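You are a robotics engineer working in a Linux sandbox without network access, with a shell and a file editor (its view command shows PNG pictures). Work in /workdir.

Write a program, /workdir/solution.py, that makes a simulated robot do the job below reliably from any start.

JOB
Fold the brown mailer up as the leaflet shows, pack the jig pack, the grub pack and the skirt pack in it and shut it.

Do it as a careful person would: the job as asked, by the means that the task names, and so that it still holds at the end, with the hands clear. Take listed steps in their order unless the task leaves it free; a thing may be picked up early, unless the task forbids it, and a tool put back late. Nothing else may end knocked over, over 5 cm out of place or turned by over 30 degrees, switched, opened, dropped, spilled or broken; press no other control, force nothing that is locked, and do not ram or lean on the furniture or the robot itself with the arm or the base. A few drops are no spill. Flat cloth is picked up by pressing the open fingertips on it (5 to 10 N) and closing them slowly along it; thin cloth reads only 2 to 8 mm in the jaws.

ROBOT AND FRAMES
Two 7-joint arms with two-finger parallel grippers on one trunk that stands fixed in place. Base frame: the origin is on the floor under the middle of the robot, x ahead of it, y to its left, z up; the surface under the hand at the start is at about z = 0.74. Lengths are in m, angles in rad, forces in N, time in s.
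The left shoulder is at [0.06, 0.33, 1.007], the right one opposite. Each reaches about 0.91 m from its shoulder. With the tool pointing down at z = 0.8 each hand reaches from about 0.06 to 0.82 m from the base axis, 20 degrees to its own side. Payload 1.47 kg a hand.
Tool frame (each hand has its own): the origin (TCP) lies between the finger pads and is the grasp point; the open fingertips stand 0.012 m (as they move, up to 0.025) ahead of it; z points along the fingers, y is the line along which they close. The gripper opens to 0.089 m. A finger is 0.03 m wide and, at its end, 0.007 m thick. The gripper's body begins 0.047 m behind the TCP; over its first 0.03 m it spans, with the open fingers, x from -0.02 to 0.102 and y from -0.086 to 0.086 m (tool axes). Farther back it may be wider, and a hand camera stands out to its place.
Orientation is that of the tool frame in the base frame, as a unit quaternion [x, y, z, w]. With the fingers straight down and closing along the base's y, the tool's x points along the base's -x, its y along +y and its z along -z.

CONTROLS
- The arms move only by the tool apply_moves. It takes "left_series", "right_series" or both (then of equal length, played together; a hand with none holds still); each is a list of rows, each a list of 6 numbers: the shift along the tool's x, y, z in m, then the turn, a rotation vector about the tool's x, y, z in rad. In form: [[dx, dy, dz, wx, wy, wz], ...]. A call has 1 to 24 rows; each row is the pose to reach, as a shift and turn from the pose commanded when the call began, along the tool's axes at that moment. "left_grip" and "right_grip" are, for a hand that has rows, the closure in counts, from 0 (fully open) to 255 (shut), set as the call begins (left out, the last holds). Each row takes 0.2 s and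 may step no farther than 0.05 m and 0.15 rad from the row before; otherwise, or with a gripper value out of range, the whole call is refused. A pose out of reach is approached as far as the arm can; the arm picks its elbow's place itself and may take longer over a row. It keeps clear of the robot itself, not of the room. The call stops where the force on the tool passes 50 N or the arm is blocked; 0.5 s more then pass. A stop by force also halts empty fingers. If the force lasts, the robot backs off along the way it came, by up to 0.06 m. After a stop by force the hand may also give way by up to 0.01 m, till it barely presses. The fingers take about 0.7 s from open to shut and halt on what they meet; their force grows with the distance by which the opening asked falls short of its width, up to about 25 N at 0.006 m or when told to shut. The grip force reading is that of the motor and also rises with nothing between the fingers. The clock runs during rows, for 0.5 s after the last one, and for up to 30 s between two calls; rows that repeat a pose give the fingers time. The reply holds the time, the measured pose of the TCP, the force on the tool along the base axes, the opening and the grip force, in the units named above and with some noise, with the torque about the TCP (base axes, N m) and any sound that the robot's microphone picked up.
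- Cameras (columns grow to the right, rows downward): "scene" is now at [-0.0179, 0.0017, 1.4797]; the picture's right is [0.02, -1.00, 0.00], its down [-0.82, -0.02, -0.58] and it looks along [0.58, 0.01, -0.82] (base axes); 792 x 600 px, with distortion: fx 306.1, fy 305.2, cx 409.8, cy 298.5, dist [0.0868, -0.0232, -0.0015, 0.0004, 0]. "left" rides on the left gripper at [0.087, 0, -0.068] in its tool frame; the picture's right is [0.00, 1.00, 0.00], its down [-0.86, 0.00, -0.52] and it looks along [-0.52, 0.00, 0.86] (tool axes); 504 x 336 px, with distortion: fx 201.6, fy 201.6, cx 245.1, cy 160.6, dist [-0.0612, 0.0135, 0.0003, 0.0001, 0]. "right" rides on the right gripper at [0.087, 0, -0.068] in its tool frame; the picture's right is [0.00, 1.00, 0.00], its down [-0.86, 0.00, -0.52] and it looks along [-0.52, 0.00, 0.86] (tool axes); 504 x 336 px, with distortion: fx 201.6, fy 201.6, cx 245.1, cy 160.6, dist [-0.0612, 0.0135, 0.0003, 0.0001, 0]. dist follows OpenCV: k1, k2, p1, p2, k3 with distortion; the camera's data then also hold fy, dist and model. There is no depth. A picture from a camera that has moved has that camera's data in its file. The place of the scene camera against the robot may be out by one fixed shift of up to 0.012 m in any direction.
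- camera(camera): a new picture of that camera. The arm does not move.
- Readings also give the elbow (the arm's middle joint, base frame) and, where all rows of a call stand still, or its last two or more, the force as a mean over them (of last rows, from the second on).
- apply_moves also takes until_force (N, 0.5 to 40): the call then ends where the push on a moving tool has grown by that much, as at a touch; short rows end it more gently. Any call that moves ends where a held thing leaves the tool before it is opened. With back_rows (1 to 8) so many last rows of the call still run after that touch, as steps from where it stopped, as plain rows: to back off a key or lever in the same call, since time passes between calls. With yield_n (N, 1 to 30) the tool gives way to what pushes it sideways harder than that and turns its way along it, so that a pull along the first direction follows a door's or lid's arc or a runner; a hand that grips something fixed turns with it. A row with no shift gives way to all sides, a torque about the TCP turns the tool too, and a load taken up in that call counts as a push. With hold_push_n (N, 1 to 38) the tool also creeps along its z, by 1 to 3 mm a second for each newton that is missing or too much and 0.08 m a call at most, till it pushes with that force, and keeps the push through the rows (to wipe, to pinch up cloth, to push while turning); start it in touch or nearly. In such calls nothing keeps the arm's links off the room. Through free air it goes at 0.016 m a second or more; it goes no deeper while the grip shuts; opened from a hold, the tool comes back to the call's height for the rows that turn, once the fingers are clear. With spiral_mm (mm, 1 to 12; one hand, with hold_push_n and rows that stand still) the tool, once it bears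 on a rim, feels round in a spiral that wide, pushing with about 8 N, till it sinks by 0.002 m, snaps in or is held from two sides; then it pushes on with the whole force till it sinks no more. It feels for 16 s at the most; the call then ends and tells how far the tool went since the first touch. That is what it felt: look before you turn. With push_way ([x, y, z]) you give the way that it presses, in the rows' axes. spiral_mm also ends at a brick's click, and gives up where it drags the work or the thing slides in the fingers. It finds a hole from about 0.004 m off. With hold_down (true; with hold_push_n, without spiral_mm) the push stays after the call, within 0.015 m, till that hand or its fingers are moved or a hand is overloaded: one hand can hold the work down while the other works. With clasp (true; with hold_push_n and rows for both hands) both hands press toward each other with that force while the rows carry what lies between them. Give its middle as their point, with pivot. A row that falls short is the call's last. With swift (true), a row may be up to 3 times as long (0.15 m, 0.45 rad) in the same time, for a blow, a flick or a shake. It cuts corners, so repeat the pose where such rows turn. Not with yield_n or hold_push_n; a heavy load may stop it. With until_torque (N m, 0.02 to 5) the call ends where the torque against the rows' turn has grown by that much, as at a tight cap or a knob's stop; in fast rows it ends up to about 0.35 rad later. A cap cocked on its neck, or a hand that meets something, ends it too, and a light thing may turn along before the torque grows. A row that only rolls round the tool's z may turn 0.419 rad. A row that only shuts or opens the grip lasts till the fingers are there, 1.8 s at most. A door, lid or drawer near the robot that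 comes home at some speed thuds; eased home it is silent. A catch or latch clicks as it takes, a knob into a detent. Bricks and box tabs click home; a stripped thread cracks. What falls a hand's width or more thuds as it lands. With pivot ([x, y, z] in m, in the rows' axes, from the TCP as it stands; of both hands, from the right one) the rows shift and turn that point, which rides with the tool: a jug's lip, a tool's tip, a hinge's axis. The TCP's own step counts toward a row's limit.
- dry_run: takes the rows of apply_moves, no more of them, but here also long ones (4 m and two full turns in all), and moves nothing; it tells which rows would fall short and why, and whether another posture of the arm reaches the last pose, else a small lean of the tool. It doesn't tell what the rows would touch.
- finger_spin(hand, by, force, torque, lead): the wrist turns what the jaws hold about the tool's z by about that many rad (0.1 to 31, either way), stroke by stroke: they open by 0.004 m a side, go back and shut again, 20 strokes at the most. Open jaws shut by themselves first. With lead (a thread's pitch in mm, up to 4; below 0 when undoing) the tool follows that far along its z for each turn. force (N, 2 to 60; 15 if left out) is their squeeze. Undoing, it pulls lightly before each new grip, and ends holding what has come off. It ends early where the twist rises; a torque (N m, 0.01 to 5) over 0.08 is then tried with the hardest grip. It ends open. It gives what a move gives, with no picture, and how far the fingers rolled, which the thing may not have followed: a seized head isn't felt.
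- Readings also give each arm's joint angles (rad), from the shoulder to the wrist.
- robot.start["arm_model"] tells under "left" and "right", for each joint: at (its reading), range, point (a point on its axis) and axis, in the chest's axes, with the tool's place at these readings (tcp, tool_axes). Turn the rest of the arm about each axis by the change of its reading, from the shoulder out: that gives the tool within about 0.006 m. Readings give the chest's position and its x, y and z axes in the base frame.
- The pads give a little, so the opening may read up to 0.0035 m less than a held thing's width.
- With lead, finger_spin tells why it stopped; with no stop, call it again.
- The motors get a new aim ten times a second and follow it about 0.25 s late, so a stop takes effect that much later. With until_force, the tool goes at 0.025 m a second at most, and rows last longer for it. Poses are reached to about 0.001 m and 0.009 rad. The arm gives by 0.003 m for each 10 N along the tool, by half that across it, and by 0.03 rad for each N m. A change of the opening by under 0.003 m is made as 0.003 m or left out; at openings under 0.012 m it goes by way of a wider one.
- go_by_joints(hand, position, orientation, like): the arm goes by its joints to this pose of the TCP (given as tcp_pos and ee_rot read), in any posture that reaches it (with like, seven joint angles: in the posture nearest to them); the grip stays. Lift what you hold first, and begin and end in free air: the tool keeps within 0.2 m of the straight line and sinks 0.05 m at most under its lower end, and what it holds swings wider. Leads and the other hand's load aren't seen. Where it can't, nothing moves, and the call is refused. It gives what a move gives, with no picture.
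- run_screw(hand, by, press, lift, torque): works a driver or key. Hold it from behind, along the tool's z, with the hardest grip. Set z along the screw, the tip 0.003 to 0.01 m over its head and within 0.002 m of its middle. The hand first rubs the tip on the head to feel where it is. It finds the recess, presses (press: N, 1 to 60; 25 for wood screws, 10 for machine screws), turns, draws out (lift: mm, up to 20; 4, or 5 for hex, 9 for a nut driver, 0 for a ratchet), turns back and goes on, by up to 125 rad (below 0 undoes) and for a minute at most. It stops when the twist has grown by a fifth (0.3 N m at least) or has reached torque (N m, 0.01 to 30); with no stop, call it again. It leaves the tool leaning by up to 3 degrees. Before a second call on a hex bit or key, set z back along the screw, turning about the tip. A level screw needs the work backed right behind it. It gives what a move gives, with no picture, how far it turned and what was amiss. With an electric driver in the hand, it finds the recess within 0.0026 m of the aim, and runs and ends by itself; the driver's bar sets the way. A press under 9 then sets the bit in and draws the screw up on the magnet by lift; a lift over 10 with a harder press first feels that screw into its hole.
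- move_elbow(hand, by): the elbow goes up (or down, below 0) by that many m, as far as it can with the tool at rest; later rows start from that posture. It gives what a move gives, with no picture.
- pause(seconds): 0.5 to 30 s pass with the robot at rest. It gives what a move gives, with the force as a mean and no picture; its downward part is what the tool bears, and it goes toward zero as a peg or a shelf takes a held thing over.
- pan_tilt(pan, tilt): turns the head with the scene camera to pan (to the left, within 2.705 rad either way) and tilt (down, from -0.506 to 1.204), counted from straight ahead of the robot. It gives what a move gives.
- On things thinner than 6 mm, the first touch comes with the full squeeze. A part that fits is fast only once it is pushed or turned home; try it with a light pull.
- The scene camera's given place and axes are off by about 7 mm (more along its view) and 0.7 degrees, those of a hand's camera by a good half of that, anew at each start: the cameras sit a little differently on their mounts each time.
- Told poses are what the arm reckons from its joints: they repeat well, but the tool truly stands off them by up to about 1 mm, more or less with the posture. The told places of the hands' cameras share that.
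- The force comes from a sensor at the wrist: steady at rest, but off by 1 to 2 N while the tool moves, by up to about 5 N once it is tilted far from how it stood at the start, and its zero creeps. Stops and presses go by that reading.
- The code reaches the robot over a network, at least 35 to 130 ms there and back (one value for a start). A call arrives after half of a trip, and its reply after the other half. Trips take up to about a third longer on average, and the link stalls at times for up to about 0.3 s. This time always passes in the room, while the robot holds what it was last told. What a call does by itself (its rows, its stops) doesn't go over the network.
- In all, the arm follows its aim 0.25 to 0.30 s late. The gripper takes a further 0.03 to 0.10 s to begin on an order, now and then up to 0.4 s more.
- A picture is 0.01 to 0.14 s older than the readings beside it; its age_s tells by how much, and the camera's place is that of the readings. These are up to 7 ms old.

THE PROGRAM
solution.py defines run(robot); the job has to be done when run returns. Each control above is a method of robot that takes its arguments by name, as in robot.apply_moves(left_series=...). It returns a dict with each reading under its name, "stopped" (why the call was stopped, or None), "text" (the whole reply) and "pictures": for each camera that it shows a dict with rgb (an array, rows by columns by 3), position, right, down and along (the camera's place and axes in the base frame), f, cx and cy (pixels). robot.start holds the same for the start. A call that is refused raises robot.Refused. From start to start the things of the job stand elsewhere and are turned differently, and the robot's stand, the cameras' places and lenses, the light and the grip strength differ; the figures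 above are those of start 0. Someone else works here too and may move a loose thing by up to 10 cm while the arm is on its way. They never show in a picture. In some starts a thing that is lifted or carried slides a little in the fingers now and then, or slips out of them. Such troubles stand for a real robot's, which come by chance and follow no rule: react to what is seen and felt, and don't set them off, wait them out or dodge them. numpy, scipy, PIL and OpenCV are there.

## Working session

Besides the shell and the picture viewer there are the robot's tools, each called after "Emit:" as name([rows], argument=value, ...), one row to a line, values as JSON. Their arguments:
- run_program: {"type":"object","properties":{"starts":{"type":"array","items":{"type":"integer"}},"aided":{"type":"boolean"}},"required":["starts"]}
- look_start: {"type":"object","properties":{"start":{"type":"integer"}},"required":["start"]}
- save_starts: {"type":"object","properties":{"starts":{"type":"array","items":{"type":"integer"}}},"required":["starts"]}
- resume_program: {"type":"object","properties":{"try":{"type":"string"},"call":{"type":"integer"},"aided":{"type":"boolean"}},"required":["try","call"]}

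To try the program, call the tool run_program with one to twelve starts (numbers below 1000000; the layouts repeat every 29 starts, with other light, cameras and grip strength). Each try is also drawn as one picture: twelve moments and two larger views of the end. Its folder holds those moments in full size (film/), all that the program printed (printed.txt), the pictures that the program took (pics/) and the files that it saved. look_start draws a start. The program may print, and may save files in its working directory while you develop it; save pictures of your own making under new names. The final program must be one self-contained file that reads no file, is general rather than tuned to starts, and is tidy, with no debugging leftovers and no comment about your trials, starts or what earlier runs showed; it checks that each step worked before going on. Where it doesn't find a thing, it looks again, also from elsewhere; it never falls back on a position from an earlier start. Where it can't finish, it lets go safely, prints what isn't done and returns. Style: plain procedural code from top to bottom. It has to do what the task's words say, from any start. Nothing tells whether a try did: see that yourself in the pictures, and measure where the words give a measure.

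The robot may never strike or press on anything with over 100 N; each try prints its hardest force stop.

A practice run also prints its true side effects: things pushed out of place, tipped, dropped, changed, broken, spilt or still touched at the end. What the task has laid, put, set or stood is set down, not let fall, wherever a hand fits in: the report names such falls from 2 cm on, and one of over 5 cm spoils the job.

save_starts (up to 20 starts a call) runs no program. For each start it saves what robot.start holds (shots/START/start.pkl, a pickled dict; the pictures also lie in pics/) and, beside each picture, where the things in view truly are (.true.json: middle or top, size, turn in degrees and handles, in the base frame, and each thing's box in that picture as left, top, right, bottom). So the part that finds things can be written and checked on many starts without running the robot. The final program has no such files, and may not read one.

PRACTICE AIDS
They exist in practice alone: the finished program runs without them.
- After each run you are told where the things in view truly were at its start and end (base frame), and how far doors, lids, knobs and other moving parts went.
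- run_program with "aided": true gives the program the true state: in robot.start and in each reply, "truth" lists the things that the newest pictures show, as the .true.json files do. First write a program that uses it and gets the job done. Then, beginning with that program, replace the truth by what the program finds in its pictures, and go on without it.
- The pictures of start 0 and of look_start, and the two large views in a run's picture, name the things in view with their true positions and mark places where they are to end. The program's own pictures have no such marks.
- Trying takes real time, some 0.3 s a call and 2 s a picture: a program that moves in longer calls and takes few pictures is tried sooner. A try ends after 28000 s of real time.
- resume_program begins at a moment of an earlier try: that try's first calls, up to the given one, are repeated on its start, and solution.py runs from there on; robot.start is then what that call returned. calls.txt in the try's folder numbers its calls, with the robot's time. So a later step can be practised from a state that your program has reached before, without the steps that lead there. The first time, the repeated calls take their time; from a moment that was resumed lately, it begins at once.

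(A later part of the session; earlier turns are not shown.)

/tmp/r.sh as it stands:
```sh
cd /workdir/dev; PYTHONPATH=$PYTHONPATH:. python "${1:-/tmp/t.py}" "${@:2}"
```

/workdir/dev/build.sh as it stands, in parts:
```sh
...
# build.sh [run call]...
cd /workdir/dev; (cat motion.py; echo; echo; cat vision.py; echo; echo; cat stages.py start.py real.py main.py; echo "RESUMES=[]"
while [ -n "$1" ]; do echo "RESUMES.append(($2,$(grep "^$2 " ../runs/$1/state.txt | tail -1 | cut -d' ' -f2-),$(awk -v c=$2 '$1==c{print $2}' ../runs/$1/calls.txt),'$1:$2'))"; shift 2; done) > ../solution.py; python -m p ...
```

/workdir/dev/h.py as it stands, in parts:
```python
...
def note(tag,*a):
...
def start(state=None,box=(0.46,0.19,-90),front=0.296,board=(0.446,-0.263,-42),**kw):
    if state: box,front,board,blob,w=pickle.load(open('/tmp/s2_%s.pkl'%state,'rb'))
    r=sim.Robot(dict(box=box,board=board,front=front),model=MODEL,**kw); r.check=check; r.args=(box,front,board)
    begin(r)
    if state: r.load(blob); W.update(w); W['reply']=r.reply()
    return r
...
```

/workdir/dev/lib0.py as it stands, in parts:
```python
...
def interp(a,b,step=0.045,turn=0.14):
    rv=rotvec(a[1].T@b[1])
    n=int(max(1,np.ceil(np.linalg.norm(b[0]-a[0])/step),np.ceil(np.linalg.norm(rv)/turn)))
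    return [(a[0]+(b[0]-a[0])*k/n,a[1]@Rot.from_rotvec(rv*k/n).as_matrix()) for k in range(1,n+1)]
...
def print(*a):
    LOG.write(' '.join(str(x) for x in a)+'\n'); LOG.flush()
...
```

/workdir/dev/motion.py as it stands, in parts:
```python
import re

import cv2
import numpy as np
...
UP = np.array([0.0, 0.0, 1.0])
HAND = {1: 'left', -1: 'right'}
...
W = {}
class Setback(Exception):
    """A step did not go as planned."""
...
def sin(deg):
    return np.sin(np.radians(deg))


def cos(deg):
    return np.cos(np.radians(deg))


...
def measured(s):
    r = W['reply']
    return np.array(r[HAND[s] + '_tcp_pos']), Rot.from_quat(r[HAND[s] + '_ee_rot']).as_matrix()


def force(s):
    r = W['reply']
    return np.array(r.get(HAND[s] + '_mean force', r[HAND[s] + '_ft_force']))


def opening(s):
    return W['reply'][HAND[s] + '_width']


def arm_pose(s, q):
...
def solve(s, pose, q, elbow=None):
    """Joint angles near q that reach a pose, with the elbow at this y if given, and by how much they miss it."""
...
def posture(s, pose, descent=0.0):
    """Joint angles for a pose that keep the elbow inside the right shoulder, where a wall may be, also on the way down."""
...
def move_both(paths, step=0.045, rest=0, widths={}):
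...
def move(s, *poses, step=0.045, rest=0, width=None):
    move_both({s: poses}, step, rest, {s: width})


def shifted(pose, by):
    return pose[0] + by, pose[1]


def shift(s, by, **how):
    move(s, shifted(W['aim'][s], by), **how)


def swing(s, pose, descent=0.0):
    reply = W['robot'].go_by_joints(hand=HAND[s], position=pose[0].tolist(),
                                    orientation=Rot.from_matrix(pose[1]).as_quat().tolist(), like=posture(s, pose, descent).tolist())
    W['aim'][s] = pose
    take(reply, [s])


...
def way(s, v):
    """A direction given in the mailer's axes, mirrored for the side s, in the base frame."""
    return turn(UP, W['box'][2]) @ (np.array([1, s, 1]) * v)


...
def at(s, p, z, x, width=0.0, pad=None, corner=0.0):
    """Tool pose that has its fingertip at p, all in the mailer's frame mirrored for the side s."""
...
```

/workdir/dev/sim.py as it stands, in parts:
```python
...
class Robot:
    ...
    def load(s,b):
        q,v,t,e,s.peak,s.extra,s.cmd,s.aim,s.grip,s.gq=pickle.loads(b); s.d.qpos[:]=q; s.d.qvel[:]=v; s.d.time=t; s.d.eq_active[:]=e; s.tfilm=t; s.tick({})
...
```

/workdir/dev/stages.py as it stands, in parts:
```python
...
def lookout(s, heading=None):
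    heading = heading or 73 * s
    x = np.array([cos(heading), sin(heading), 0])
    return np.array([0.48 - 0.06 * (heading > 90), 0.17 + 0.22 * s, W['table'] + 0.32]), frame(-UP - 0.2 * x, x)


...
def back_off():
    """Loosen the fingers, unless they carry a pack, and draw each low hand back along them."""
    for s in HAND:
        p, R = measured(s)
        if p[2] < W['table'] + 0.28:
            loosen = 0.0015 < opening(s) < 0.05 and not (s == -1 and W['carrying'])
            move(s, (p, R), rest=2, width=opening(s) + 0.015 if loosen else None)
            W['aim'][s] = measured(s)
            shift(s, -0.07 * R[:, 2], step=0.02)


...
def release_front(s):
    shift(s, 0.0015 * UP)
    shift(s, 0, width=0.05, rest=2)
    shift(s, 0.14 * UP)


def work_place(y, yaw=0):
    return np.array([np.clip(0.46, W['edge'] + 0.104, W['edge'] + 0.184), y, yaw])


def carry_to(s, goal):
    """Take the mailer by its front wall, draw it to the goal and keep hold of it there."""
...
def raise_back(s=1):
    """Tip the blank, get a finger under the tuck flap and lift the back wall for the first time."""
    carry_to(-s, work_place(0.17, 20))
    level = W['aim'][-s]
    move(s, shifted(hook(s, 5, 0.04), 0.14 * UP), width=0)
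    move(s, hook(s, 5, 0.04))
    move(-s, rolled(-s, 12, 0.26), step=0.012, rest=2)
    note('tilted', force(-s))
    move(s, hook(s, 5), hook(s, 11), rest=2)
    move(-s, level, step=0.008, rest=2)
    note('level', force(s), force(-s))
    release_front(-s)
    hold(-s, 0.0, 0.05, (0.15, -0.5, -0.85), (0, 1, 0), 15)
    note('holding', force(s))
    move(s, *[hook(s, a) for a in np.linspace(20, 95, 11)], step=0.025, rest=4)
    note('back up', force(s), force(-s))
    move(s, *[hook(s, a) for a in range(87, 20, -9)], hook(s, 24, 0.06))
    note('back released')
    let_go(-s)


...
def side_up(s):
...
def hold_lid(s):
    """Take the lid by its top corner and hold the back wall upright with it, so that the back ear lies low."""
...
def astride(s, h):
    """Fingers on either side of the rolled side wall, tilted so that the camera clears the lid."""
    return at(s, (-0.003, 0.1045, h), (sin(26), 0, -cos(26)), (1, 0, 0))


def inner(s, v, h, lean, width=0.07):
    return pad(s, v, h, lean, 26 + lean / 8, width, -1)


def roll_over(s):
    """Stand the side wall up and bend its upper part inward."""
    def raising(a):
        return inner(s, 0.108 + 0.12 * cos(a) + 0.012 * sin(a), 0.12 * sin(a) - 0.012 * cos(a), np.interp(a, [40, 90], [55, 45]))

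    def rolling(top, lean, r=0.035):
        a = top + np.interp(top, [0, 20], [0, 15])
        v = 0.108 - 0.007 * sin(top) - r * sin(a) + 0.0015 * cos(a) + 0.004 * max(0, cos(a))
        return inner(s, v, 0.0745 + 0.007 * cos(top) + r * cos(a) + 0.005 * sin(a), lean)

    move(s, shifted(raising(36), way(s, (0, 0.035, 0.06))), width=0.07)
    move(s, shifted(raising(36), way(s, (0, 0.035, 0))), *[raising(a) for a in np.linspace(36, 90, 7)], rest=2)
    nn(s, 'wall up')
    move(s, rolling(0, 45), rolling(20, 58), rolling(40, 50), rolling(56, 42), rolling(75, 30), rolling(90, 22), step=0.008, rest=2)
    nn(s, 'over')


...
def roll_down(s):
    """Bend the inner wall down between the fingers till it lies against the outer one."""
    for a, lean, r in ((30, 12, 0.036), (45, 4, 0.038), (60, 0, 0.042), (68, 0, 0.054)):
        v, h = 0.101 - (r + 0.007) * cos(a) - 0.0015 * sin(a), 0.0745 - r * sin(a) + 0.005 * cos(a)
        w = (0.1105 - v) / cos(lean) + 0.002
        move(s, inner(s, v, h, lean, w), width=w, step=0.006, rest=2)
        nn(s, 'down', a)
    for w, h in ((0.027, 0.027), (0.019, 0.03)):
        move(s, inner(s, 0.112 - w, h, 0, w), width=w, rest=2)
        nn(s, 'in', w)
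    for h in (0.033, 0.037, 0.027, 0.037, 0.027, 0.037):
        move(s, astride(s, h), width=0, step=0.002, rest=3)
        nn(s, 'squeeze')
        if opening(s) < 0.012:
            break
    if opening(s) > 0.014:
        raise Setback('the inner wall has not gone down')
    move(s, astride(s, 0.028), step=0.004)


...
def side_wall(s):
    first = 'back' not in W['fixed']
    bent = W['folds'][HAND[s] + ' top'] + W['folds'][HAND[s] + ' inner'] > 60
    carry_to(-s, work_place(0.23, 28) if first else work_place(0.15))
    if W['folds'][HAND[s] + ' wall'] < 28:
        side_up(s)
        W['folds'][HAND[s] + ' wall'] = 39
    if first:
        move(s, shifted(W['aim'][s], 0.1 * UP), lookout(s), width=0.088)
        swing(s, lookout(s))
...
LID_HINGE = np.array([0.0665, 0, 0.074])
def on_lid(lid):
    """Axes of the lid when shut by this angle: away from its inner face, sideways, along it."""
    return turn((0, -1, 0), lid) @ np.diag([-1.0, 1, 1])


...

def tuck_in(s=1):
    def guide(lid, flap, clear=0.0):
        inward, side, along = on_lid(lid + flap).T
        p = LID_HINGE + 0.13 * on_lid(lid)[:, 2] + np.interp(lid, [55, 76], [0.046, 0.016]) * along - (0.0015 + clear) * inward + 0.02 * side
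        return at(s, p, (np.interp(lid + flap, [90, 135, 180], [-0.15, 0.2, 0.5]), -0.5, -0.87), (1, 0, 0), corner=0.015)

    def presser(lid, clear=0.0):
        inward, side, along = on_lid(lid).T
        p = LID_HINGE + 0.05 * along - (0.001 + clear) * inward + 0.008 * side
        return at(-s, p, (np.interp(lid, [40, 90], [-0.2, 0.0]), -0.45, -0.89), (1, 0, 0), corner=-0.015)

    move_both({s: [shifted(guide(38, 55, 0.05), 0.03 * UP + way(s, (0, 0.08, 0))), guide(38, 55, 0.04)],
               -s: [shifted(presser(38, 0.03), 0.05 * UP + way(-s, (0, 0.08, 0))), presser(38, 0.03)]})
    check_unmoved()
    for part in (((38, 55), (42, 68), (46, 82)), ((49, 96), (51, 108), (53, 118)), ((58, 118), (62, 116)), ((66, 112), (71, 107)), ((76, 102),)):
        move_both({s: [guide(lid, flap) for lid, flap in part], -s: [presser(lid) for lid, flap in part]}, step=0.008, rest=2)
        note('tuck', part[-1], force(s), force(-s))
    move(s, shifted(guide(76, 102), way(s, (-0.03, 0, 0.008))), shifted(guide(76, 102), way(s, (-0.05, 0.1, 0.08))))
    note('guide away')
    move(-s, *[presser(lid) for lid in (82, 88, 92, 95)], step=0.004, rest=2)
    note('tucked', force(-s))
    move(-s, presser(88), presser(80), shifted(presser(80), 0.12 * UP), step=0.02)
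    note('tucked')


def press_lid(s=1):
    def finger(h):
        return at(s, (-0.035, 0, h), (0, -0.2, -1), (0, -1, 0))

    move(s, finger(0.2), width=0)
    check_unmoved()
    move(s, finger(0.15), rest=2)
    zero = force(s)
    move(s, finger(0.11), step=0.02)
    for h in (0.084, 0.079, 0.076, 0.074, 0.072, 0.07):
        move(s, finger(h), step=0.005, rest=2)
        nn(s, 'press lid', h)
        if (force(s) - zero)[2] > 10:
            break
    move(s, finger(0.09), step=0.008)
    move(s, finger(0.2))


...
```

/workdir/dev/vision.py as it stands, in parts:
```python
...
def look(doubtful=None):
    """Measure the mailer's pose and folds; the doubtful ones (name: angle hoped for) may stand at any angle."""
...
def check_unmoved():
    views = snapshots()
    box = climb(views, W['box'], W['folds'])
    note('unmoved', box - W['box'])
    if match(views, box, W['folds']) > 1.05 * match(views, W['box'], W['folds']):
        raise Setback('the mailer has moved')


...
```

```bash
cd /workdir/runs; sed -n '/DONE fold the right side/,/rock 0/p' 056_start9/log.txt | sed -E 's/(jig|gru|ski)\([^)]*\) ?//g' | cut -c1-170; sed -n '/DONE fold the right side/,/squeeze/p' 056_start3/log.txt | sed -E 's/(jig|gru|ski)\([^)]*\) ?//g' | cut -c1-170 | tail -12;  grep -B2 -A2 ELBOW 056_start3/log.txt | cut -c1-150|head -12
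```

```text
406.7 #271 DONE fold the right side wall 
413.8 #276 unmoved [0. 0. 0.] 
417.6 #278 gripped [-0.27  0.12  0.22] 0.0027 bro(0.499,0.229,0.743,27,2) RIW=97 lid=1
422.2 #281 carried [-1.3 -0.3  3.5] 0.0027 bro(0.502,0.152,0.742,0,0) FW=90
423.3 #285 fit 403 370 0.004 bro(0.503,0.151,0.742,0,0)
423.3 #285 seen [-0.3, -1.0, -0.3]  
427.2 #287 rolled [-1.   0.2  3.4] bro(0.501,0.148,0.741,0,0)
429.4 #288 under [-0.27  0.24  0.12] bro(0.502,0.147,0.741,0,0)
430.8 #289 level [-0.16  0.2  -0.25] [-1.7 -4.2 14. ] bro(0.504,0.153,0.742,0,0)
434.0 #290 wall up [ 0.82 -0.34  0.38] 
435.6 #291 wall free [0.  0.5 0.2] 
439.8 #293 wall up [0.2  0.36 0.17] err [-0.6  0.1  0.4] 0.3 0.0698 bro(0.505,0.152,0.742,0,0)
443.0 #294 over [0.39 0.55 0.29] err [-0.2 -0.1  0.1] 0.3 0.0698 bro(0.506,0.152,0.742,0,0)
444.6 #295 down 30 [0.62 0.15 0.41] err [0.2 0.5 0.2] 0.1 0.0507 LBE=86
446.1 #296 down 45 [ 1.1 -0.3  0.3] err [-0.1  0.8 -0.1] 0.2 0.0449 
447.5 #297 down 60 [ 0.61 -0.28  0.49] err [-0.2 -0.1  0.1] 0.2 0.0367 LBE=87
449.1 #298 down 68 [ 0.33 -0.12  0.45] err [ 0.1  0.3 -0. ] 0.2 0.0367 
450.3 #299 in 0.027 [ 0.33 -0.25  0.29] err [ 0.1 -0.1  0.4] 0.2 0.0281 bro(0.506,0.153,0.742,0,0)
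451.5 #300 in 0.019 [ 0.37 -0.14  0.25] err [ 0.2 -0.3  0.2] 0.2 0.0191 
453.1 #301 squeeze [1.1 3.5 0.4] err [-1.3  1.8 -0.8] 0.3 0.0031 bro(0.505,0.153,0.742,0,0) LBE=92
456.4 #303 closed [ 0.64  0.33 -0.38] err [-1.7  2.3  3.4] 0.2 0.0101 LBE=88
458.0 #304 press [ 0.68 -0.13  0.48] err [-0.  -0.2  0.3] 0.3 0.0101 LBE=91
459.4 #305 press [-0.6 -2.   5.2] err [ 0.2 -0.8  1.6] 0.4 0.0101 
460.8 #306 press [-2.4 -2.  14. ] err [ 0.9 -0.7  5.1] 0.2 0.0101 
465.6 #309 rock 0 [-6.2  3.6 18.2] err [-0.3  1.7  6.4] 0.5 0.0031 bro(0.505,0.153,0.741,0,0) LFE=92 LBE=92
406.9 #268 level [ 0.21  0.66 -0.41] [-0.3 -1.4  1.9] bro(0.46,0.149,0.742,0,0) LIW=5 LWT=5 LOW=9
410.1 #269 wall up [-0.05  0.22  0.01] LIW=6 LWT=6 LOW=86 LBE=89 elbowL[-0.02  0.28  1.29]
411.7 #270 wall free [ 0.  -0.4  0.1] bro(0.459,0.149,0.742,0,0) LIW=1 LWT=1 LOW=39 LBE=86
415.9 #272 wall up [ 0.29  0.49 -0.25] err [-0.3  0.5 -0.3] 0.4 0.07 bro(0.46,0.149,0.741,0,0) LIW=3 LWT=4 LOW=84 LBE=89 elbowL[0.11 0.35 1.3 ]
419.1 #273 over [-0.5  0.3  1.9] err [-0.3 -0.1  0.8] 0.3 0.0704 bro(0.46,0.147,0.741,0,0) LIW=10 LWT=96 LOW=90
420.7 #274 down 30 [ 0.2 -0.6  2.2] err [-0.1 -0.1  0.7] 0.2 0.0508 bro(0.46,0.148,0.741,0,0) LIW=19 LWT=98
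422.0 #275 down 45 [-0.3 -1.4  2.1] err [-0.3 -0.3  0.5] 0.4 0.0452 bro(0.46,0.149,0.742,0,0) LIW=32
423.4 #276 down 60 [ 0.2 -1.4  1.8] err [-0.8 -0.   1.1] 0.6 0.0376 bro(0.46,0.149,0.741,0,0) LIW=46
425.0 #277 down 68 [ 0.4 -2.1  0.5] err [-0.6  0.5  0.5] 0.3 0.0348 bro(0.459,0.149,0.742,0,0) LIW=58
426.2 #278 in 0.027 [ 0.  -1.8 -0.5] err [-0.3 -0.4  1.3] 0.4 0.0264 bro(0.459,0.149,0.741,0,0) LIW=64
427.4 #279 in 0.019 [ 0.3 -2.8 -1.4] err [-0.4 -0.6  0.7] 0.6 0.0224 bro(0.459,0.151,0.742,0,0) LIW=78 LWT=88
429.0 #280 squeeze [ 0.6  0.6 -1.7] err [-0.4  1.1  0.1] 0.3 0.0092 bro(0.46,0.149,0.742,0,1) LIW=109 LWT=71
340.7 #224 fit 469 446 0.004 
340.7 #224 seen [-0.4, 0.2, -0.1]  
   ELBOW #225 [0.2829, -0.348, 1.2029]
347.8 #226 wall up [ 0.67 -0.11 -0.81] err [ 0.   0.1 -0.1] 0.2 0.0696 bro(0.456,0.227,0.741,28,0) RIW=3 RWT=4 ROW=85 RBE=89
351.0 #227 over [0.1 0.  1.6] err [-0.9  2.   1.9] 0.5 0.07 bro(0.455,0.228,0.741,28,0) RIW=17 RWT=88 ROW=90
```

```bash
cd /workdir/runs; for s in 1 2 3 4 6 7 9 10 12 14 17 19; do echo -n "$s: "; sed -n '/DONE fold the right side/,/DONE fold the left side/p' 056_start$s/log.txt | grep -E " (rolled|under|level) " | sed -E 's/(jig|gru|ski)\([^)]*\) ?//g; s/elbow.*//' | cut -d' ' -f3- | tr '\n' '|' | cut -c1-260; echo; done; sed -n '/NOT DONE fold the left side/,$p' 056_start9/log.txt | grep -E " (rolled|under|level|seen|wall up|wall free|over|wall up again|gripped) "| sed -E 's/(jig|gru|ski)\([^)]*\) ?//g; s/err \[[^]]*\]//' | cut -c1-140
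```

```text
1: rolled [-0.2  0.8  4.6] bro(0.46,0.15,0.754,0,7)|under [-0.2  1.4  1.2] bro(0.46,0.15,0.754,0,6) |level [-0.   2.   0.6] [-0.8 -0.8  6.1] bro(0.46,0.15,0.742,0,0) LIW=4 LWT=5 LOW=9|

2: rolled [0.7 0.8 1.1] bro(0.461,0.147,0.754,0,7)|under [ 0.77 -0.03  0.28] |level [ 1.   0.7 -0.2] [-0.8 -1.1  2.9] bro(0.461,0.148,0.742,0,0) LIW=4 LWT=5 LOW=9|

3: rolled [-0.3  0.8  2.3] bro(0.46,0.147,0.754,0,6)|under [ 0.05 -0.36 -0.01] bro(0.459,0.147,0.754,0,6) |level [ 0.21  0.66 -0.41] [-0.3 -1.4  1.9] bro(0.46,0.149,0.742,0,0) LIW=5 LWT=5 LOW=9|

4: rolled [0.6 0.7 3. ] bro(0.459,0.149,0.754,0,7)|under [ 0.2 -1.   0.4] bro(0.459,0.149,0.754,0,6)|level [ 0.23 -0.46 -0.1 ] [-0.6 -1.   4.3] bro(0.459,0.149,0.742,0,0) LIW=4 LWT=5 LOW=9|

6: rolled [-0.1  0.9  2.6] bro(0.458,0.148,0.753,0,6)|under [0.43 0.01 0.38] |level [ 0.54  0.52 -0.27] [-0.9 -2.3  4.4] bro(0.459,0.148,0.742,0,0) LIW=4 LWT=5 LOW=9|

7: rolled [0.3 0.  3.3] bro(0.459,0.147,0.754,0,7)|under [0.8 0.  1.2] |level [1.  1.  0.6] [-0.2 -1.8  4.6] bro(0.459,0.149,0.742,0,0) LIW=5 LWT=5 LOW=9|

9: rolled [-1.   0.2  3.4] bro(0.501,0.148,0.741,0,0)|under [-0.27  0.24  0.12] bro(0.502,0.147,0.741,0,0)|level [-0.16  0.2  -0.25] [-1.7 -4.2 14. ] bro(0.504,0.153,0.742,0,0)|

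10: rolled [-0.6  0.5  2.6] bro(0.431,0.148,0.753,0,6)|under [0.8 1.1 0.4] bro(0.43,0.148,0.753,0,6)|level [ 0.8  2.  -0.2] [-1.1 -1.6  4.6] bro(0.431,0.148,0.742,0,0) LIW=5 LWT=5 LOW=9|

12: rolled [0.3 0.1 3. ] bro(0.459,0.147,0.754,0,6)|under [0.36 0.84 0.05] bro(0.459,0.147,0.753,0,6)|level [ 0.6  1.8 -0.5] [-1.  -1.8  3.1] bro(0.459,0.148,0.742,0,0) LIW=4 LWT=5 LOW=9|

14: rolled [1.4 1.6 3.8] bro(0.46,0.149,0.754,0,6)|under [ 0.58 -0.39 -0.13] bro(0.459,0.149,0.753,0,6)|level [ 0.71  0.13 -0.71] [-0.5 -0.4  5.2] bro(0.459,0.15,0.742,0,0) LOW=10 LWT=5 LIW=5|

17: rolled [0.8 0.1 3.2] bro(0.459,0.148,0.754,0,6)|under [ 0.1  -0.69 -0.85] bro(0.459,0.148,0.753,0,6) |level [ 0.3  0.2 -1.3] [-0.4 -2.6  5. ] bro(0.46,0.149,0.742,0,0) LWT=5 LOW=9 LIW=5|

19: rolled [0.  0.7 3.6] bro(0.459,0.15,0.754,0,6)|under [ 0.06  0.07 -0.15] bro(0.459,0.149,0.754,0,6) |level [ 0.16  0.73 -0.63] [-1.6 -1.8  5. ] bro(0.46,0.15,0.742,0,0) LOW=10 LWT=5 LIW=5|

555.8 #372 gripped [-0.09  0.08  0.09] 0.0027 bro(0.505,0.151,0.745,0,3) FW=89
561.4 #379 seen [-0.3, -0.6, -0.5]  
565.4 #381 rolled [-1.2  0.9  4.6] bro(0.503,0.149,0.754,0,7)
567.6 #382 under [-0.33  0.22 -0.31] 
569.0 #383 level [-0.2  0.9 -0.9] [-1.3 -0.7  5.4] bro(0.502,0.15,0.741,0,0) LWT=5 LOW=9 LIW=5
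572.2 #384 wall up [0.63 0.56 0.25] bro(0.503,0.15,0.742,0,0) LWT=6 LOW=86 LIW=6 LBE=89
573.8 #385 wall free [-0.2  0.4 -0.2] bro(0.503,0.15,0.741,0,0) LWT=1 LOW=39 LIW=1
578.6 #387 wall up again [ 0.16  0.35 -0.35]  0.1 0.0881 bro(0.503,0.15,0.742,0,0) LWT=-0 LOW=28 LIW=0 LBE=85
682.5 #459 seen [0.4, -0.6, -0.2] LWT -23/-0 LIW 28/0 
692.9 #466 gripped [-0.21  0.01  0.12] 0.0027 bro(0.503,0.148,0.745,0,3) LOW=30 FW=89
698.7 #473 seen [-0.4, -1.0, -0.4]  
705.2 #475 wall up [2.2 4.4 3.2]  0.4 0.0741 bro(0.504,0.147,0.742,0,0) LWT=-22 LOW=90 LIW=-32 FW=90 LBE=90
722.0 #487 seen [0.8, -0.6, -0.6] LOW 17/48 LWT 72/46 LIW 86/-60 
```

```bash
cd /workdir/dev; awk '$1>=224 && $1<=229{print $1,$2,"R q",$16,$17,$18,$19,$20,$21,$22,"elb",$23,$24,$25}' ../runs/056_start3/joints.txt; cat > /tmp/t.py <<'EOF'
import pickle,sys
for f in ('motion','vision','stages'): exec(open('/workdir/dev/%s.py'%f).read())
np.set_printoptions(precision=2,suppress=True,linewidth=200)
W.update(arms=pickle.load(open('/workdir/shots/1/start.pkl','rb'))['arm_model'],chest=np.array([0,0,1.007]),table=0.74)
s=-1
def raising(a): return inner(s, 0.108 + 0.12 * cos(a) + 0.012 * sin(a), 0.12 * sin(a) - 0.012 * cos(a), np.interp(a, [40, 90], [55, 45]))
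for x in (0.43,0.46,0.5):
    W['box']=np.array([x,0.23,28]); P=[shifted(raising(36), way(s, (0, 0.035, 0.06))),shifted(raising(36), way(s, (0, 0.035, 0))),raising(36),raising(60),raising(90),inner(s,0.1,0.117,58),inner(s,0.066,0.08,22),astride(s,0.03)]
    q=posture(s,P[0]); print(x,q)
    out=[]
    for p in P:
        q,e=solve(s,p,q); rg=np.array(W['arms']['right']['range']); out.append('%.3f/%.1f%s'%(arm_pose(s,q)[2][3,1],np.minimum(q-rg[:,0],rg[:,1]-q).min(),'!'*(e>1e-3)))
    print(*out,q)
EOF
/tmp/r.sh
```

```text
225 apply_moves R q -0.194 0.693 0.508 1.801 1.025 0.927 -1.332 elb 0.283 -0.348 1.203
226 apply_moves R q 0.026 0.571 0.613 1.953 1.185 0.511 -1.250 elb 0.254 -0.295 1.230
227 apply_moves R q 0.564 0.545 0.314 1.983 0.953 0.089 -0.733 elb 0.216 -0.212 1.232
228 apply_moves R q 1.031 0.534 -0.150 1.991 0.663 0.122 -0.253 elb 0.166 -0.168 1.233
229 apply_moves R q 1.306 0.599 -0.445 1.958 0.499 0.206 0.014 elb 0.135 -0.139 1.222
0.43 [ 0.18  0.57  0.06  1.88  1.28  1.1  -1.45]Traceback (most recent call last):
  File "/tmp/t.py", line 12, in <module>
    q,e=solve(s,p,q); rg=np.array(W['arms']['right']['range']); out.append('%.3f/%.1f%s'%(arm_pose(s,q)[2][3,1],np.minimum(q-rg[:,0],rg[:,1]-q).min(),'!'*(e>1e-3)))
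                                                                                                                                                      ~~~^^~~~~~~~
TypeError: can't multiply sequence by non-int of type 'numpy.bool'
```

```bash
cd /workdir/dev; sed -i "s/'!'\*(e>1e-3)/'!'*int(e>1e-3)/" /tmp/t.py; /tmp/r.sh
```

```text
0.43 [ 0.18  0.57  0.06  1.88  1.28  1.1  -1.45]
-0.290/1.3 -0.285/1.3 -0.274/1.3 -0.266/1.2 -0.249/1.1 -0.249/1.2 -0.197/1.1 -0.117/1.2 [ 1.51  0.67 -0.62  2.    0.61  0.21  0.02]
0.46 [ 0.17  0.65  0.06  1.75  1.25  1.12 -1.4 ]
-0.290/1.4 -0.286/1.3 -0.275/1.3 -0.265/1.3 -0.246/1.2 -0.248/1.3 -0.191/1.2 -0.114/1.2 [ 1.42  0.71 -0.58  1.92  0.6   0.24 -0.02]
0.5 [ 0.15  0.76  0.06  1.57  1.2   1.16 -1.33]
-0.290/1.3 -0.287/1.2 -0.275/1.2 -0.263/1.3 -0.242/1.4 -0.246/1.3 -0.183/1.3 -0.110/1.3 [ 1.31  0.76 -0.55  1.79  0.6   0.29 -0.06]
```

```bash
cd /workdir/dev; cp stages.py /tmp/stages_c10b.py; python - <<'EOF'
s=open('stages.py').read()
def rep(a,b):
    global s
    assert s.count(a)==1,a
    s=s.replace(a,b)
rep('''    move(s, shifted(raising(36), way(s, (0, 0.035, 0.06))), width=0.07)
    move(s, shifted(raising(36), way(s, (0, 0.035, 0))), *[raising(a) for a in np.linspace(36, 90, 7)], rest=2)
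''','''    low = min(36, W['folds'][HAND[s] + ' wall'] - 2)
    swing(s, shifted(raising(low), way(s, (0, 0.035, 0.16))))
    move(s, shifted(raising(low), way(s, (0, 0.035, 0))), *[raising(a) for a in np.linspace(low, 90, 7)], rest=2, width=0.07)
''')
rep("    if opening(s) > 0.014:\n","    if not 0.006 < opening(s) < 0.014:\n")
a=s.index("    first = 'back' not in W['fixed']"); b=s.index("        release_front(-s)\n        hold_lid(-s)")
s=s[:a]+'''    side, first = HAND[s], 'back' not in W['fixed']
    bent = W['folds'][side + ' wall'] > 30 and W['folds'][side + ' top'] + W['folds'][side + ' inner'] > 60
    carry_to(-s, work_place(0.23, 28) if first else np.array([max(0.46, W['edge'] + 0.104), 0.15, 0]))
    if W['folds'][side + ' wall'] < 32:
        side_up(s)
        move(s, shifted(W['aim'][s], 0.1 * UP), lookout(s), width=0.088)
        swing(s, lookout(s))
        look({side + ' wall': 39})
        if W['folds'][side + ' wall'] < 30:
            raise Setback('the side wall has not come up')
    if first:
'''+s[b:]
rep('''            move(s, (p, R), rest=2, width=opening(s) + 0.015 if loosen else None)
            W['aim'][s] = measured(s)
            shift(s, -0.07 * R[:, 2], step=0.02)
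''','''            with suppress(Setback):
                move(s, (p, R), rest=2, width=opening(s) + 0.015 if loosen else None)
                W['aim'][s] = measured(s)
                shift(s, -0.07 * R[:, 2], step=0.02)
''')
a=s.index("def tuck_in(s=1):"); b=s.index("def press_lid(")
s=s[:a]+'''def tuck_in(s=1):
    """One hand presses the lid down by its ridge while the other steers the flap inside the front wall."""
    def guide(lid, flap, clear=0.0):
        inward, side, along = on_lid(lid + flap).T
        p = LID_HINGE + 0.13 * on_lid(lid)[:, 2] + np.interp(lid, [55, 72], [0.044, 0.022]) * along - (0.0015 + clear) * inward + 0.04 * side
        return at(s, p, (np.interp(lid + flap, [130, 175], [0.1, 0.35]), -0.5, -0.87), (1, 0, 0), corner=0.015)

    def presser(lid, clear=0.0):
        p = LID_HINGE + 0.13 * on_lid(lid)[:, 2] + (0.005, 0.04, 0.003 + clear)
        return at(-s, p, (0, -0.5, -0.87), (1, 0, 0))

    start = min(W['folds']['lid'], 52)
    move_both({s: [shifted(guide(start, 90, 0.03), way(s, (0, 0.08, 0.05))), guide(start, 90, 0.02)],
               -s: [shifted(presser(start, 0.08), way(-s, (0, 0.08, 0))), presser(start, 0.04)]}, widths={1: 0, -1: 0})
    check_unmoved()
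    move_both({s: [guide(start, 94)], -s: [presser(start)]}, step=0.012)
    for part in (((max(start, 46), 104), (53, 118)), ((58, 120), (62, 118)), ((66, 113), (72, 107))):
        move_both({s: [guide(lid, flap) for lid, flap in part], -s: [presser(lid) for lid, flap in part]}, step=0.006, rest=2)
        note('tuck', part[-1], force(s), force(-s))
    move(s, shifted(guide(72, 107), way(s, (-0.02, 0.01, 0.008))), shifted(guide(72, 107), way(s, (-0.02, 0.1, 0.08))))
    note('guide away')
    move(-s, *[presser(lid) for lid in (78, 84, 88)], step=0.005, rest=2)
    note('tucked', force(-s))
    move(-s, presser(80), presser(80, 0.12), step=0.02)
    note('tucked')


'''+s[b:]
open('stages.py','w').write(s)
m=open('motion.py').read().replace("import re\n","import re\nfrom contextlib import suppress\n"); open('motion.py','w').write(m)
EOF
ls -t /tmp/s2_*.pkl | head -30 | tr '\n' ' '; grep -n "DONE put the wings" ../runs/056_start{1,10}/log.txt | cut -c1-90
```

```text
/tmp/s2_9_pack_the_skirt_pack.pkl /tmp/s2_15_pack_the_skirt_pack.pkl /tmp/s2_9_pack_the_grub_pack.pkl /tmp/s2_15_pack_the_grub_pack.pkl /tmp/s2_9_pack_the_jig_pack.pkl /tmp/s2_15_pack_the_jig_pack.pkl /tmp/s2_9_fold_the_left_side_wall.pkl /tmp/s2_15_fold_the_left_side_wall.pkl /tmp/s2_9_fold_the_right_side_wall.pkl /tmp/s2_15_fold_the_right_side_wall.pkl /tmp/s2_15_fold_the_right_ears_in.pkl /tmp/s2_9_fold_the_right_ears_in.pkl /tmp/s2_15_fold_the_left_ears_in.pkl /tmp/s2_9_fold_the_left_ears_in.pkl /tmp/s2_15_fold_the_back_wall.pkl /tmp/s2_9_fold_the_back_wall.pkl /tmp/s2_15_raise_the_back_wall.pkl /tmp/s2_9_raise_the_back_wall.pkl /tmp/s2_9_fold_the_front_wall.pkl /tmp/s2_15_fold_the_front_wall.pkl /tmp/s2_15_shut_the_lid.pkl /tmp/s2_0_shut_the_lid.pkl /tmp/s2_15_crease_the_tuck_flap.pkl /tmp/s2_0_crease_the_tuck_flap.pkl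 /tmp/s2_15_fold_the_tuck_flap.pkl /tmp/s2_0_fold_the_tuck_flap.pkl /tmp/s2_15_fold_the_wings_of_the_lid.pkl /tmp/s2_0_fold_the_wings_of_the_lid.pkl /tmp/s2_0_pack_the_skirt_pack.pkl /tmp/s2_0_pack_the_grub_pack.pkl ../runs/056_start1/log.txt:197:733.2 #461 DONE put the wings inside 
../runs/056_start10/log.txt:203:740.5 #479 DONE put the wings inside 
```

```bash
cd /workdir/dev; ls; cat build.sh; cat main.py; wc -l *.py; cat motion.py
```

```text
a.png
build.sh
exp.py
h.py
h_old.py
kin.py
lib0.py
m0.png
m1.png
main.py
motion.py
real.py
real_old.py
sheet.py
sim.py
stages.py
stages_old.py
stages_v2.py
start.py
sum.py
vh.py
vis.py
vision.py
#!/bin/bash
# build.sh [run call]...
cd /workdir/dev; (cat motion.py; echo; echo; cat vision.py; echo; echo; cat stages.py start.py real.py main.py; echo "RESUMES=[]"
while [ -n "$1" ]; do echo "RESUMES.append(($2,$(grep "^$2 " ../runs/$1/state.txt | tail -1 | cut -d' ' -f2-),$(awk -v c=$2 '$1==c{print $2}' ../runs/$1/calls.txt),'$1:$2'))"; shift 2; done) > ../solution.py; python -m py_compile ../solution.py
def main(robot):
    whole(Count(robot))
    21 exp.py
    70 h.py
    68 h_old.py
    17 kin.py
   118 lib0.py
     2 main.py
   215 motion.py
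    84 real.py
    84 real_old.py
     7 sheet.py
   246 sim.py
   819 stages.py
   213 stages_old.py
   481 stages_v2.py
    34 start.py
    10 sum.py
    33 vh.py
    16 vis.py
   307 vision.py
  2845 total
import re
from contextlib import suppress

import cv2
import numpy as np
from scipy.spatial.transform import Rotation as Rot

UP = np.array([0.0, 0.0, 1.0])
HAND = {1: 'left', -1: 'right'}
WIDTHS = [0, .0024, .0056, .0095, .0156, .0257, .0367, .0467, .0576, .0677, .0789, .0888]
COUNTS = [255, 250, 240, 230, 210, 180, 150, 120, 90, 60, 30, 0]

W = {}


class Setback(Exception):
    """A step did not go as planned."""


def unit(v):
    v = np.asarray(v, float)
    return v / np.linalg.norm(v)


def sin(deg):
    return np.sin(np.radians(deg))


def cos(deg):
    return np.cos(np.radians(deg))


def turn(axis, deg):
    return Rot.from_rotvec(unit(axis) * np.radians(deg)).as_matrix()


def rotvec(R):
    return Rot.from_matrix(R).as_rotvec()


def frame(z, x):
    z = unit(z)
    x = unit(np.asarray(x, float) - z * np.dot(x, z))
    return np.column_stack([x, np.cross(z, x), z])


def tip_length(width):
    """How far the fingertips stand ahead of the TCP at this opening."""
    return np.sqrt(0.055 ** 2 - (width / 2 - 0.009) ** 2) - 0.0299


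def measured(s):
    r = W['reply']
    return np.array(r[HAND[s] + '_tcp_pos']), Rot.from_quat(r[HAND[s] + '_ee_rot']).as_matrix()


def force(s):
    r = W['reply']
    return np.array(r.get(HAND[s] + '_mean force', r[HAND[s] + '_ft_force']))


def opening(s):
    return W['reply'][HAND[s] + '_width']


def arm_pose(s, q):
    arm = W['arms'][HAND[s]]
    R, t, points, axes = np.eye(3), np.zeros(3), [], []
    for axis, point, angle in zip(arm['axis'], np.array(arm['point']), q - arm['at']):
        points.append(R @ point + t + W['chest'])
        axes.append(R @ unit(axis))
        step = turn(axis, np.degrees(angle))
        t, R = t + R @ (point - step @ point), R @ step
    return R @ arm['tcp'] + t + W['chest'], R @ np.array(arm['tool_axes']).T, np.array(points), np.array(axes)


def solve(s, pose, q, elbow=None):
    """Joint angles near q that reach a pose, with the elbow at this y if given, and by how much they miss it."""
    for _ in range(100):
        at, axes_at, points, axes = arm_pose(s, q)
        error = np.r_[pose[0] - at, 0.3 * rotvec(pose[1] @ axes_at.T), elbow - points[3, 1] if elbow else 0]
        if np.linalg.norm(error) < 3e-4:
            break
        sideways = np.cross(axes, points[3] - points)[:, 1] * (np.arange(7) < 3) * bool(elbow)
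        J = np.vstack([np.cross(axes, at - points).T, 0.3 * axes.T, sideways])
        dq = J.T @ np.linalg.solve(J @ J.T + 1e-4 * np.eye(7), error)
        q = q + dq * min(1, 0.3 / np.abs(dq).max())
    return q, np.linalg.norm(error)


def posture(s, pose, descent=0.0):
    """Joint angles for a pose that keep the elbow inside the right shoulder, where a wall may be, also on the way down."""
    arm, options, limit = W['arms'][HAND[s]], [], -0.337 if descent else -0.305
    wrist = pose[0] - 0.247 * pose[1][:, 2] - W['chest'] - arm['point'][0]
    for twist, elbow in ((0, None), (0.6, -0.29), (-0.6, -0.29), (1.2, -0.26), (-1.2, -0.26)):
        q = np.array([-s * np.arctan2(wrist[1], wrist[0]) - twist, -0.3 if twist > 0 else 0.3, twist, 1.9, 0, 1.0, 0])
        left_over = arm_pose(s, q)[1].T @ pose[1]
        q[6] = -s * np.arctan2(left_over[1, 0], left_over[0, 0])
        q = lower = (solve(s, pose, q, elbow)[0] + np.pi) % (2 * np.pi) - np.pi
        cost = 0.0
        for depth in np.arange(0, descent + 0.01, 0.035):
            lower, miss = solve(s, shifted(pose, -depth * UP), lower)
            margin = ((lower - np.array(arm['range']).T) * [[1], [-1]]).min()
            cost = max(cost, 10 * max(miss - 0.001, 0) + max(limit - arm_pose(s, lower)[2][3, 1], 0) + 0.1 * max(0.2 - margin, 0))
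        options.append((cost + 0.001 * abs(q[2]), len(options), q))
        if options[0][0] < 0.0005:
            break
    return min(options)[2]


def take(reply, hands):
    """Keep a reply; returns the row at which something slid out of the fingers, if it did."""
    W['reply'] = reply
    W['heard'] = W.get('heard', '') + str(reply.get('heard', ''))
    why = reply['stopped'] or next((f'{key}: {reply[key]}' for key in reply if 'out of reach' in key), None)
    if why is None:
        return None
    for s in hands:
        W['aim'][s] = measured(s)
    if 'held thing left' not in why:
        raise Setback(why)
    return int(re.search(r'row (\d+)', why).group(1))


def split(s, R):
    """An orientation as a tilt from straight down and a heading that keeps the wrist off its stop."""
    axis = np.cross(-UP, R[:, 2])
    tilt = axis * np.arccos(np.clip(-R[2, 2], -1, 1)) / max(np.linalg.norm(axis), 1e-9)
    x = Rot.from_rotvec(-tilt).apply(R[:, 0])
    stop = np.radians(165 if s == 1 else 225)
    return np.r_[tilt, stop - (stop - np.arctan2(x[1], x[0])) % (2 * np.pi)]


def joined(parts):
    return Rot.from_rotvec(parts[:3]).as_matrix() @ frame(-UP, (np.cos(parts[3]), np.sin(parts[3]), 0))


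def rows_through(s, poses, step):
    rows, (p0, R0) = [], W['aim'][s]
    for p, R in poses:
        a, b = split(s, R0), split(s, R)
        n = int(max(1, np.ceil(np.linalg.norm(p - p0) / step)))
        while True:
            Rs = [joined(a + (b - a) * k / n) for k in range(n + 1)]
            if all(np.linalg.norm(rotvec(A.T @ B)) < 0.145 for A, B in zip(Rs, Rs[1:])):
                break
            n += 1
        rows += [(p0 + (p - p0) * k / n, Rs[k]) for k in range(1, n + 1)]
        p0, R0 = p, R
    return rows


def move_both(paths, step=0.045, rest=0, widths={}):
    rows = {s: rows_through(s, poses, step) for s, poses in paths.items()}
    n = max(map(len, rows.values())) + rest
    rows = {s: r + r[-1:] * (n - len(r)) for s, r in rows.items()}
    for i in range(0, n, 24):
        call = {}
        for s in rows:
            p0, R0 = W['aim'][s]
            call[HAND[s] + '_series'] = [np.r_[R0.T @ (p - p0), rotvec(R0.T @ R)].tolist() for p, R in rows[s][i:i + 24]]
            if widths.get(s) is not None:
                call[HAND[s] + '_grip'] = int(round(np.interp(widths[s], WIDTHS, COUNTS)))
        reply = W['robot'].apply_moves(**call)
        W['aim'].update({s: r[i:i + 24][-1] for s, r in rows.items()})
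        row = take(reply, rows)
        if row:
            return move_both({s: r[i + row - 1:] for s, r in rows.items()}, step, 0, widths)


def move(s, *poses, step=0.045, rest=0, width=None):
    move_both({s: poses}, step, rest, {s: width})


def shifted(pose, by):
    return pose[0] + by, pose[1]


def shift(s, by, **how):
    move(s, shifted(W['aim'][s], by), **how)


def swing(s, pose, descent=0.0):
    reply = W['robot'].go_by_joints(hand=HAND[s], position=pose[0].tolist(),
                                    orientation=Rot.from_matrix(pose[1]).as_quat().tolist(), like=posture(s, pose, descent).tolist())
    W['aim'][s] = pose
    take(reply, [s])


def wait(seconds):
    take(W['robot'].pause(seconds=seconds), [])


def way(s, v):
    """A direction given in the mailer's axes, mirrored for the side s, in the base frame."""
    return turn(UP, W['box'][2]) @ (np.array([1, s, 1]) * v)


def spot(s, p):
    return np.array([W['box'][0], W['box'][1], W['table']]) + way(s, p)


def at(s, p, z, x, width=0.0, pad=None, corner=0.0):
    """Tool pose that has its fingertip at p, all in the mailer's frame mirrored for the side s."""
    R = frame(way(s, z), way(s, x))
    tcp = spot(s, p) - tip_length(width) * R[:, 2] - corner * R[:, 0]
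    if pad is not None:
        tcp -= width / 2 * R[:, 1] * np.sign(R[:, 1] @ way(s, pad))
    return tcp, R


def tip_in_box(s, width=0.0, corner=0.0):
    p, R = measured(s)
    tip = p + tip_length(width) * R[:, 2] + corner * R[:, 0]
    return np.array([1, s, 1]) * (turn(UP, -W['box'][2]) @ (tip - spot(s, np.zeros(3))))
```

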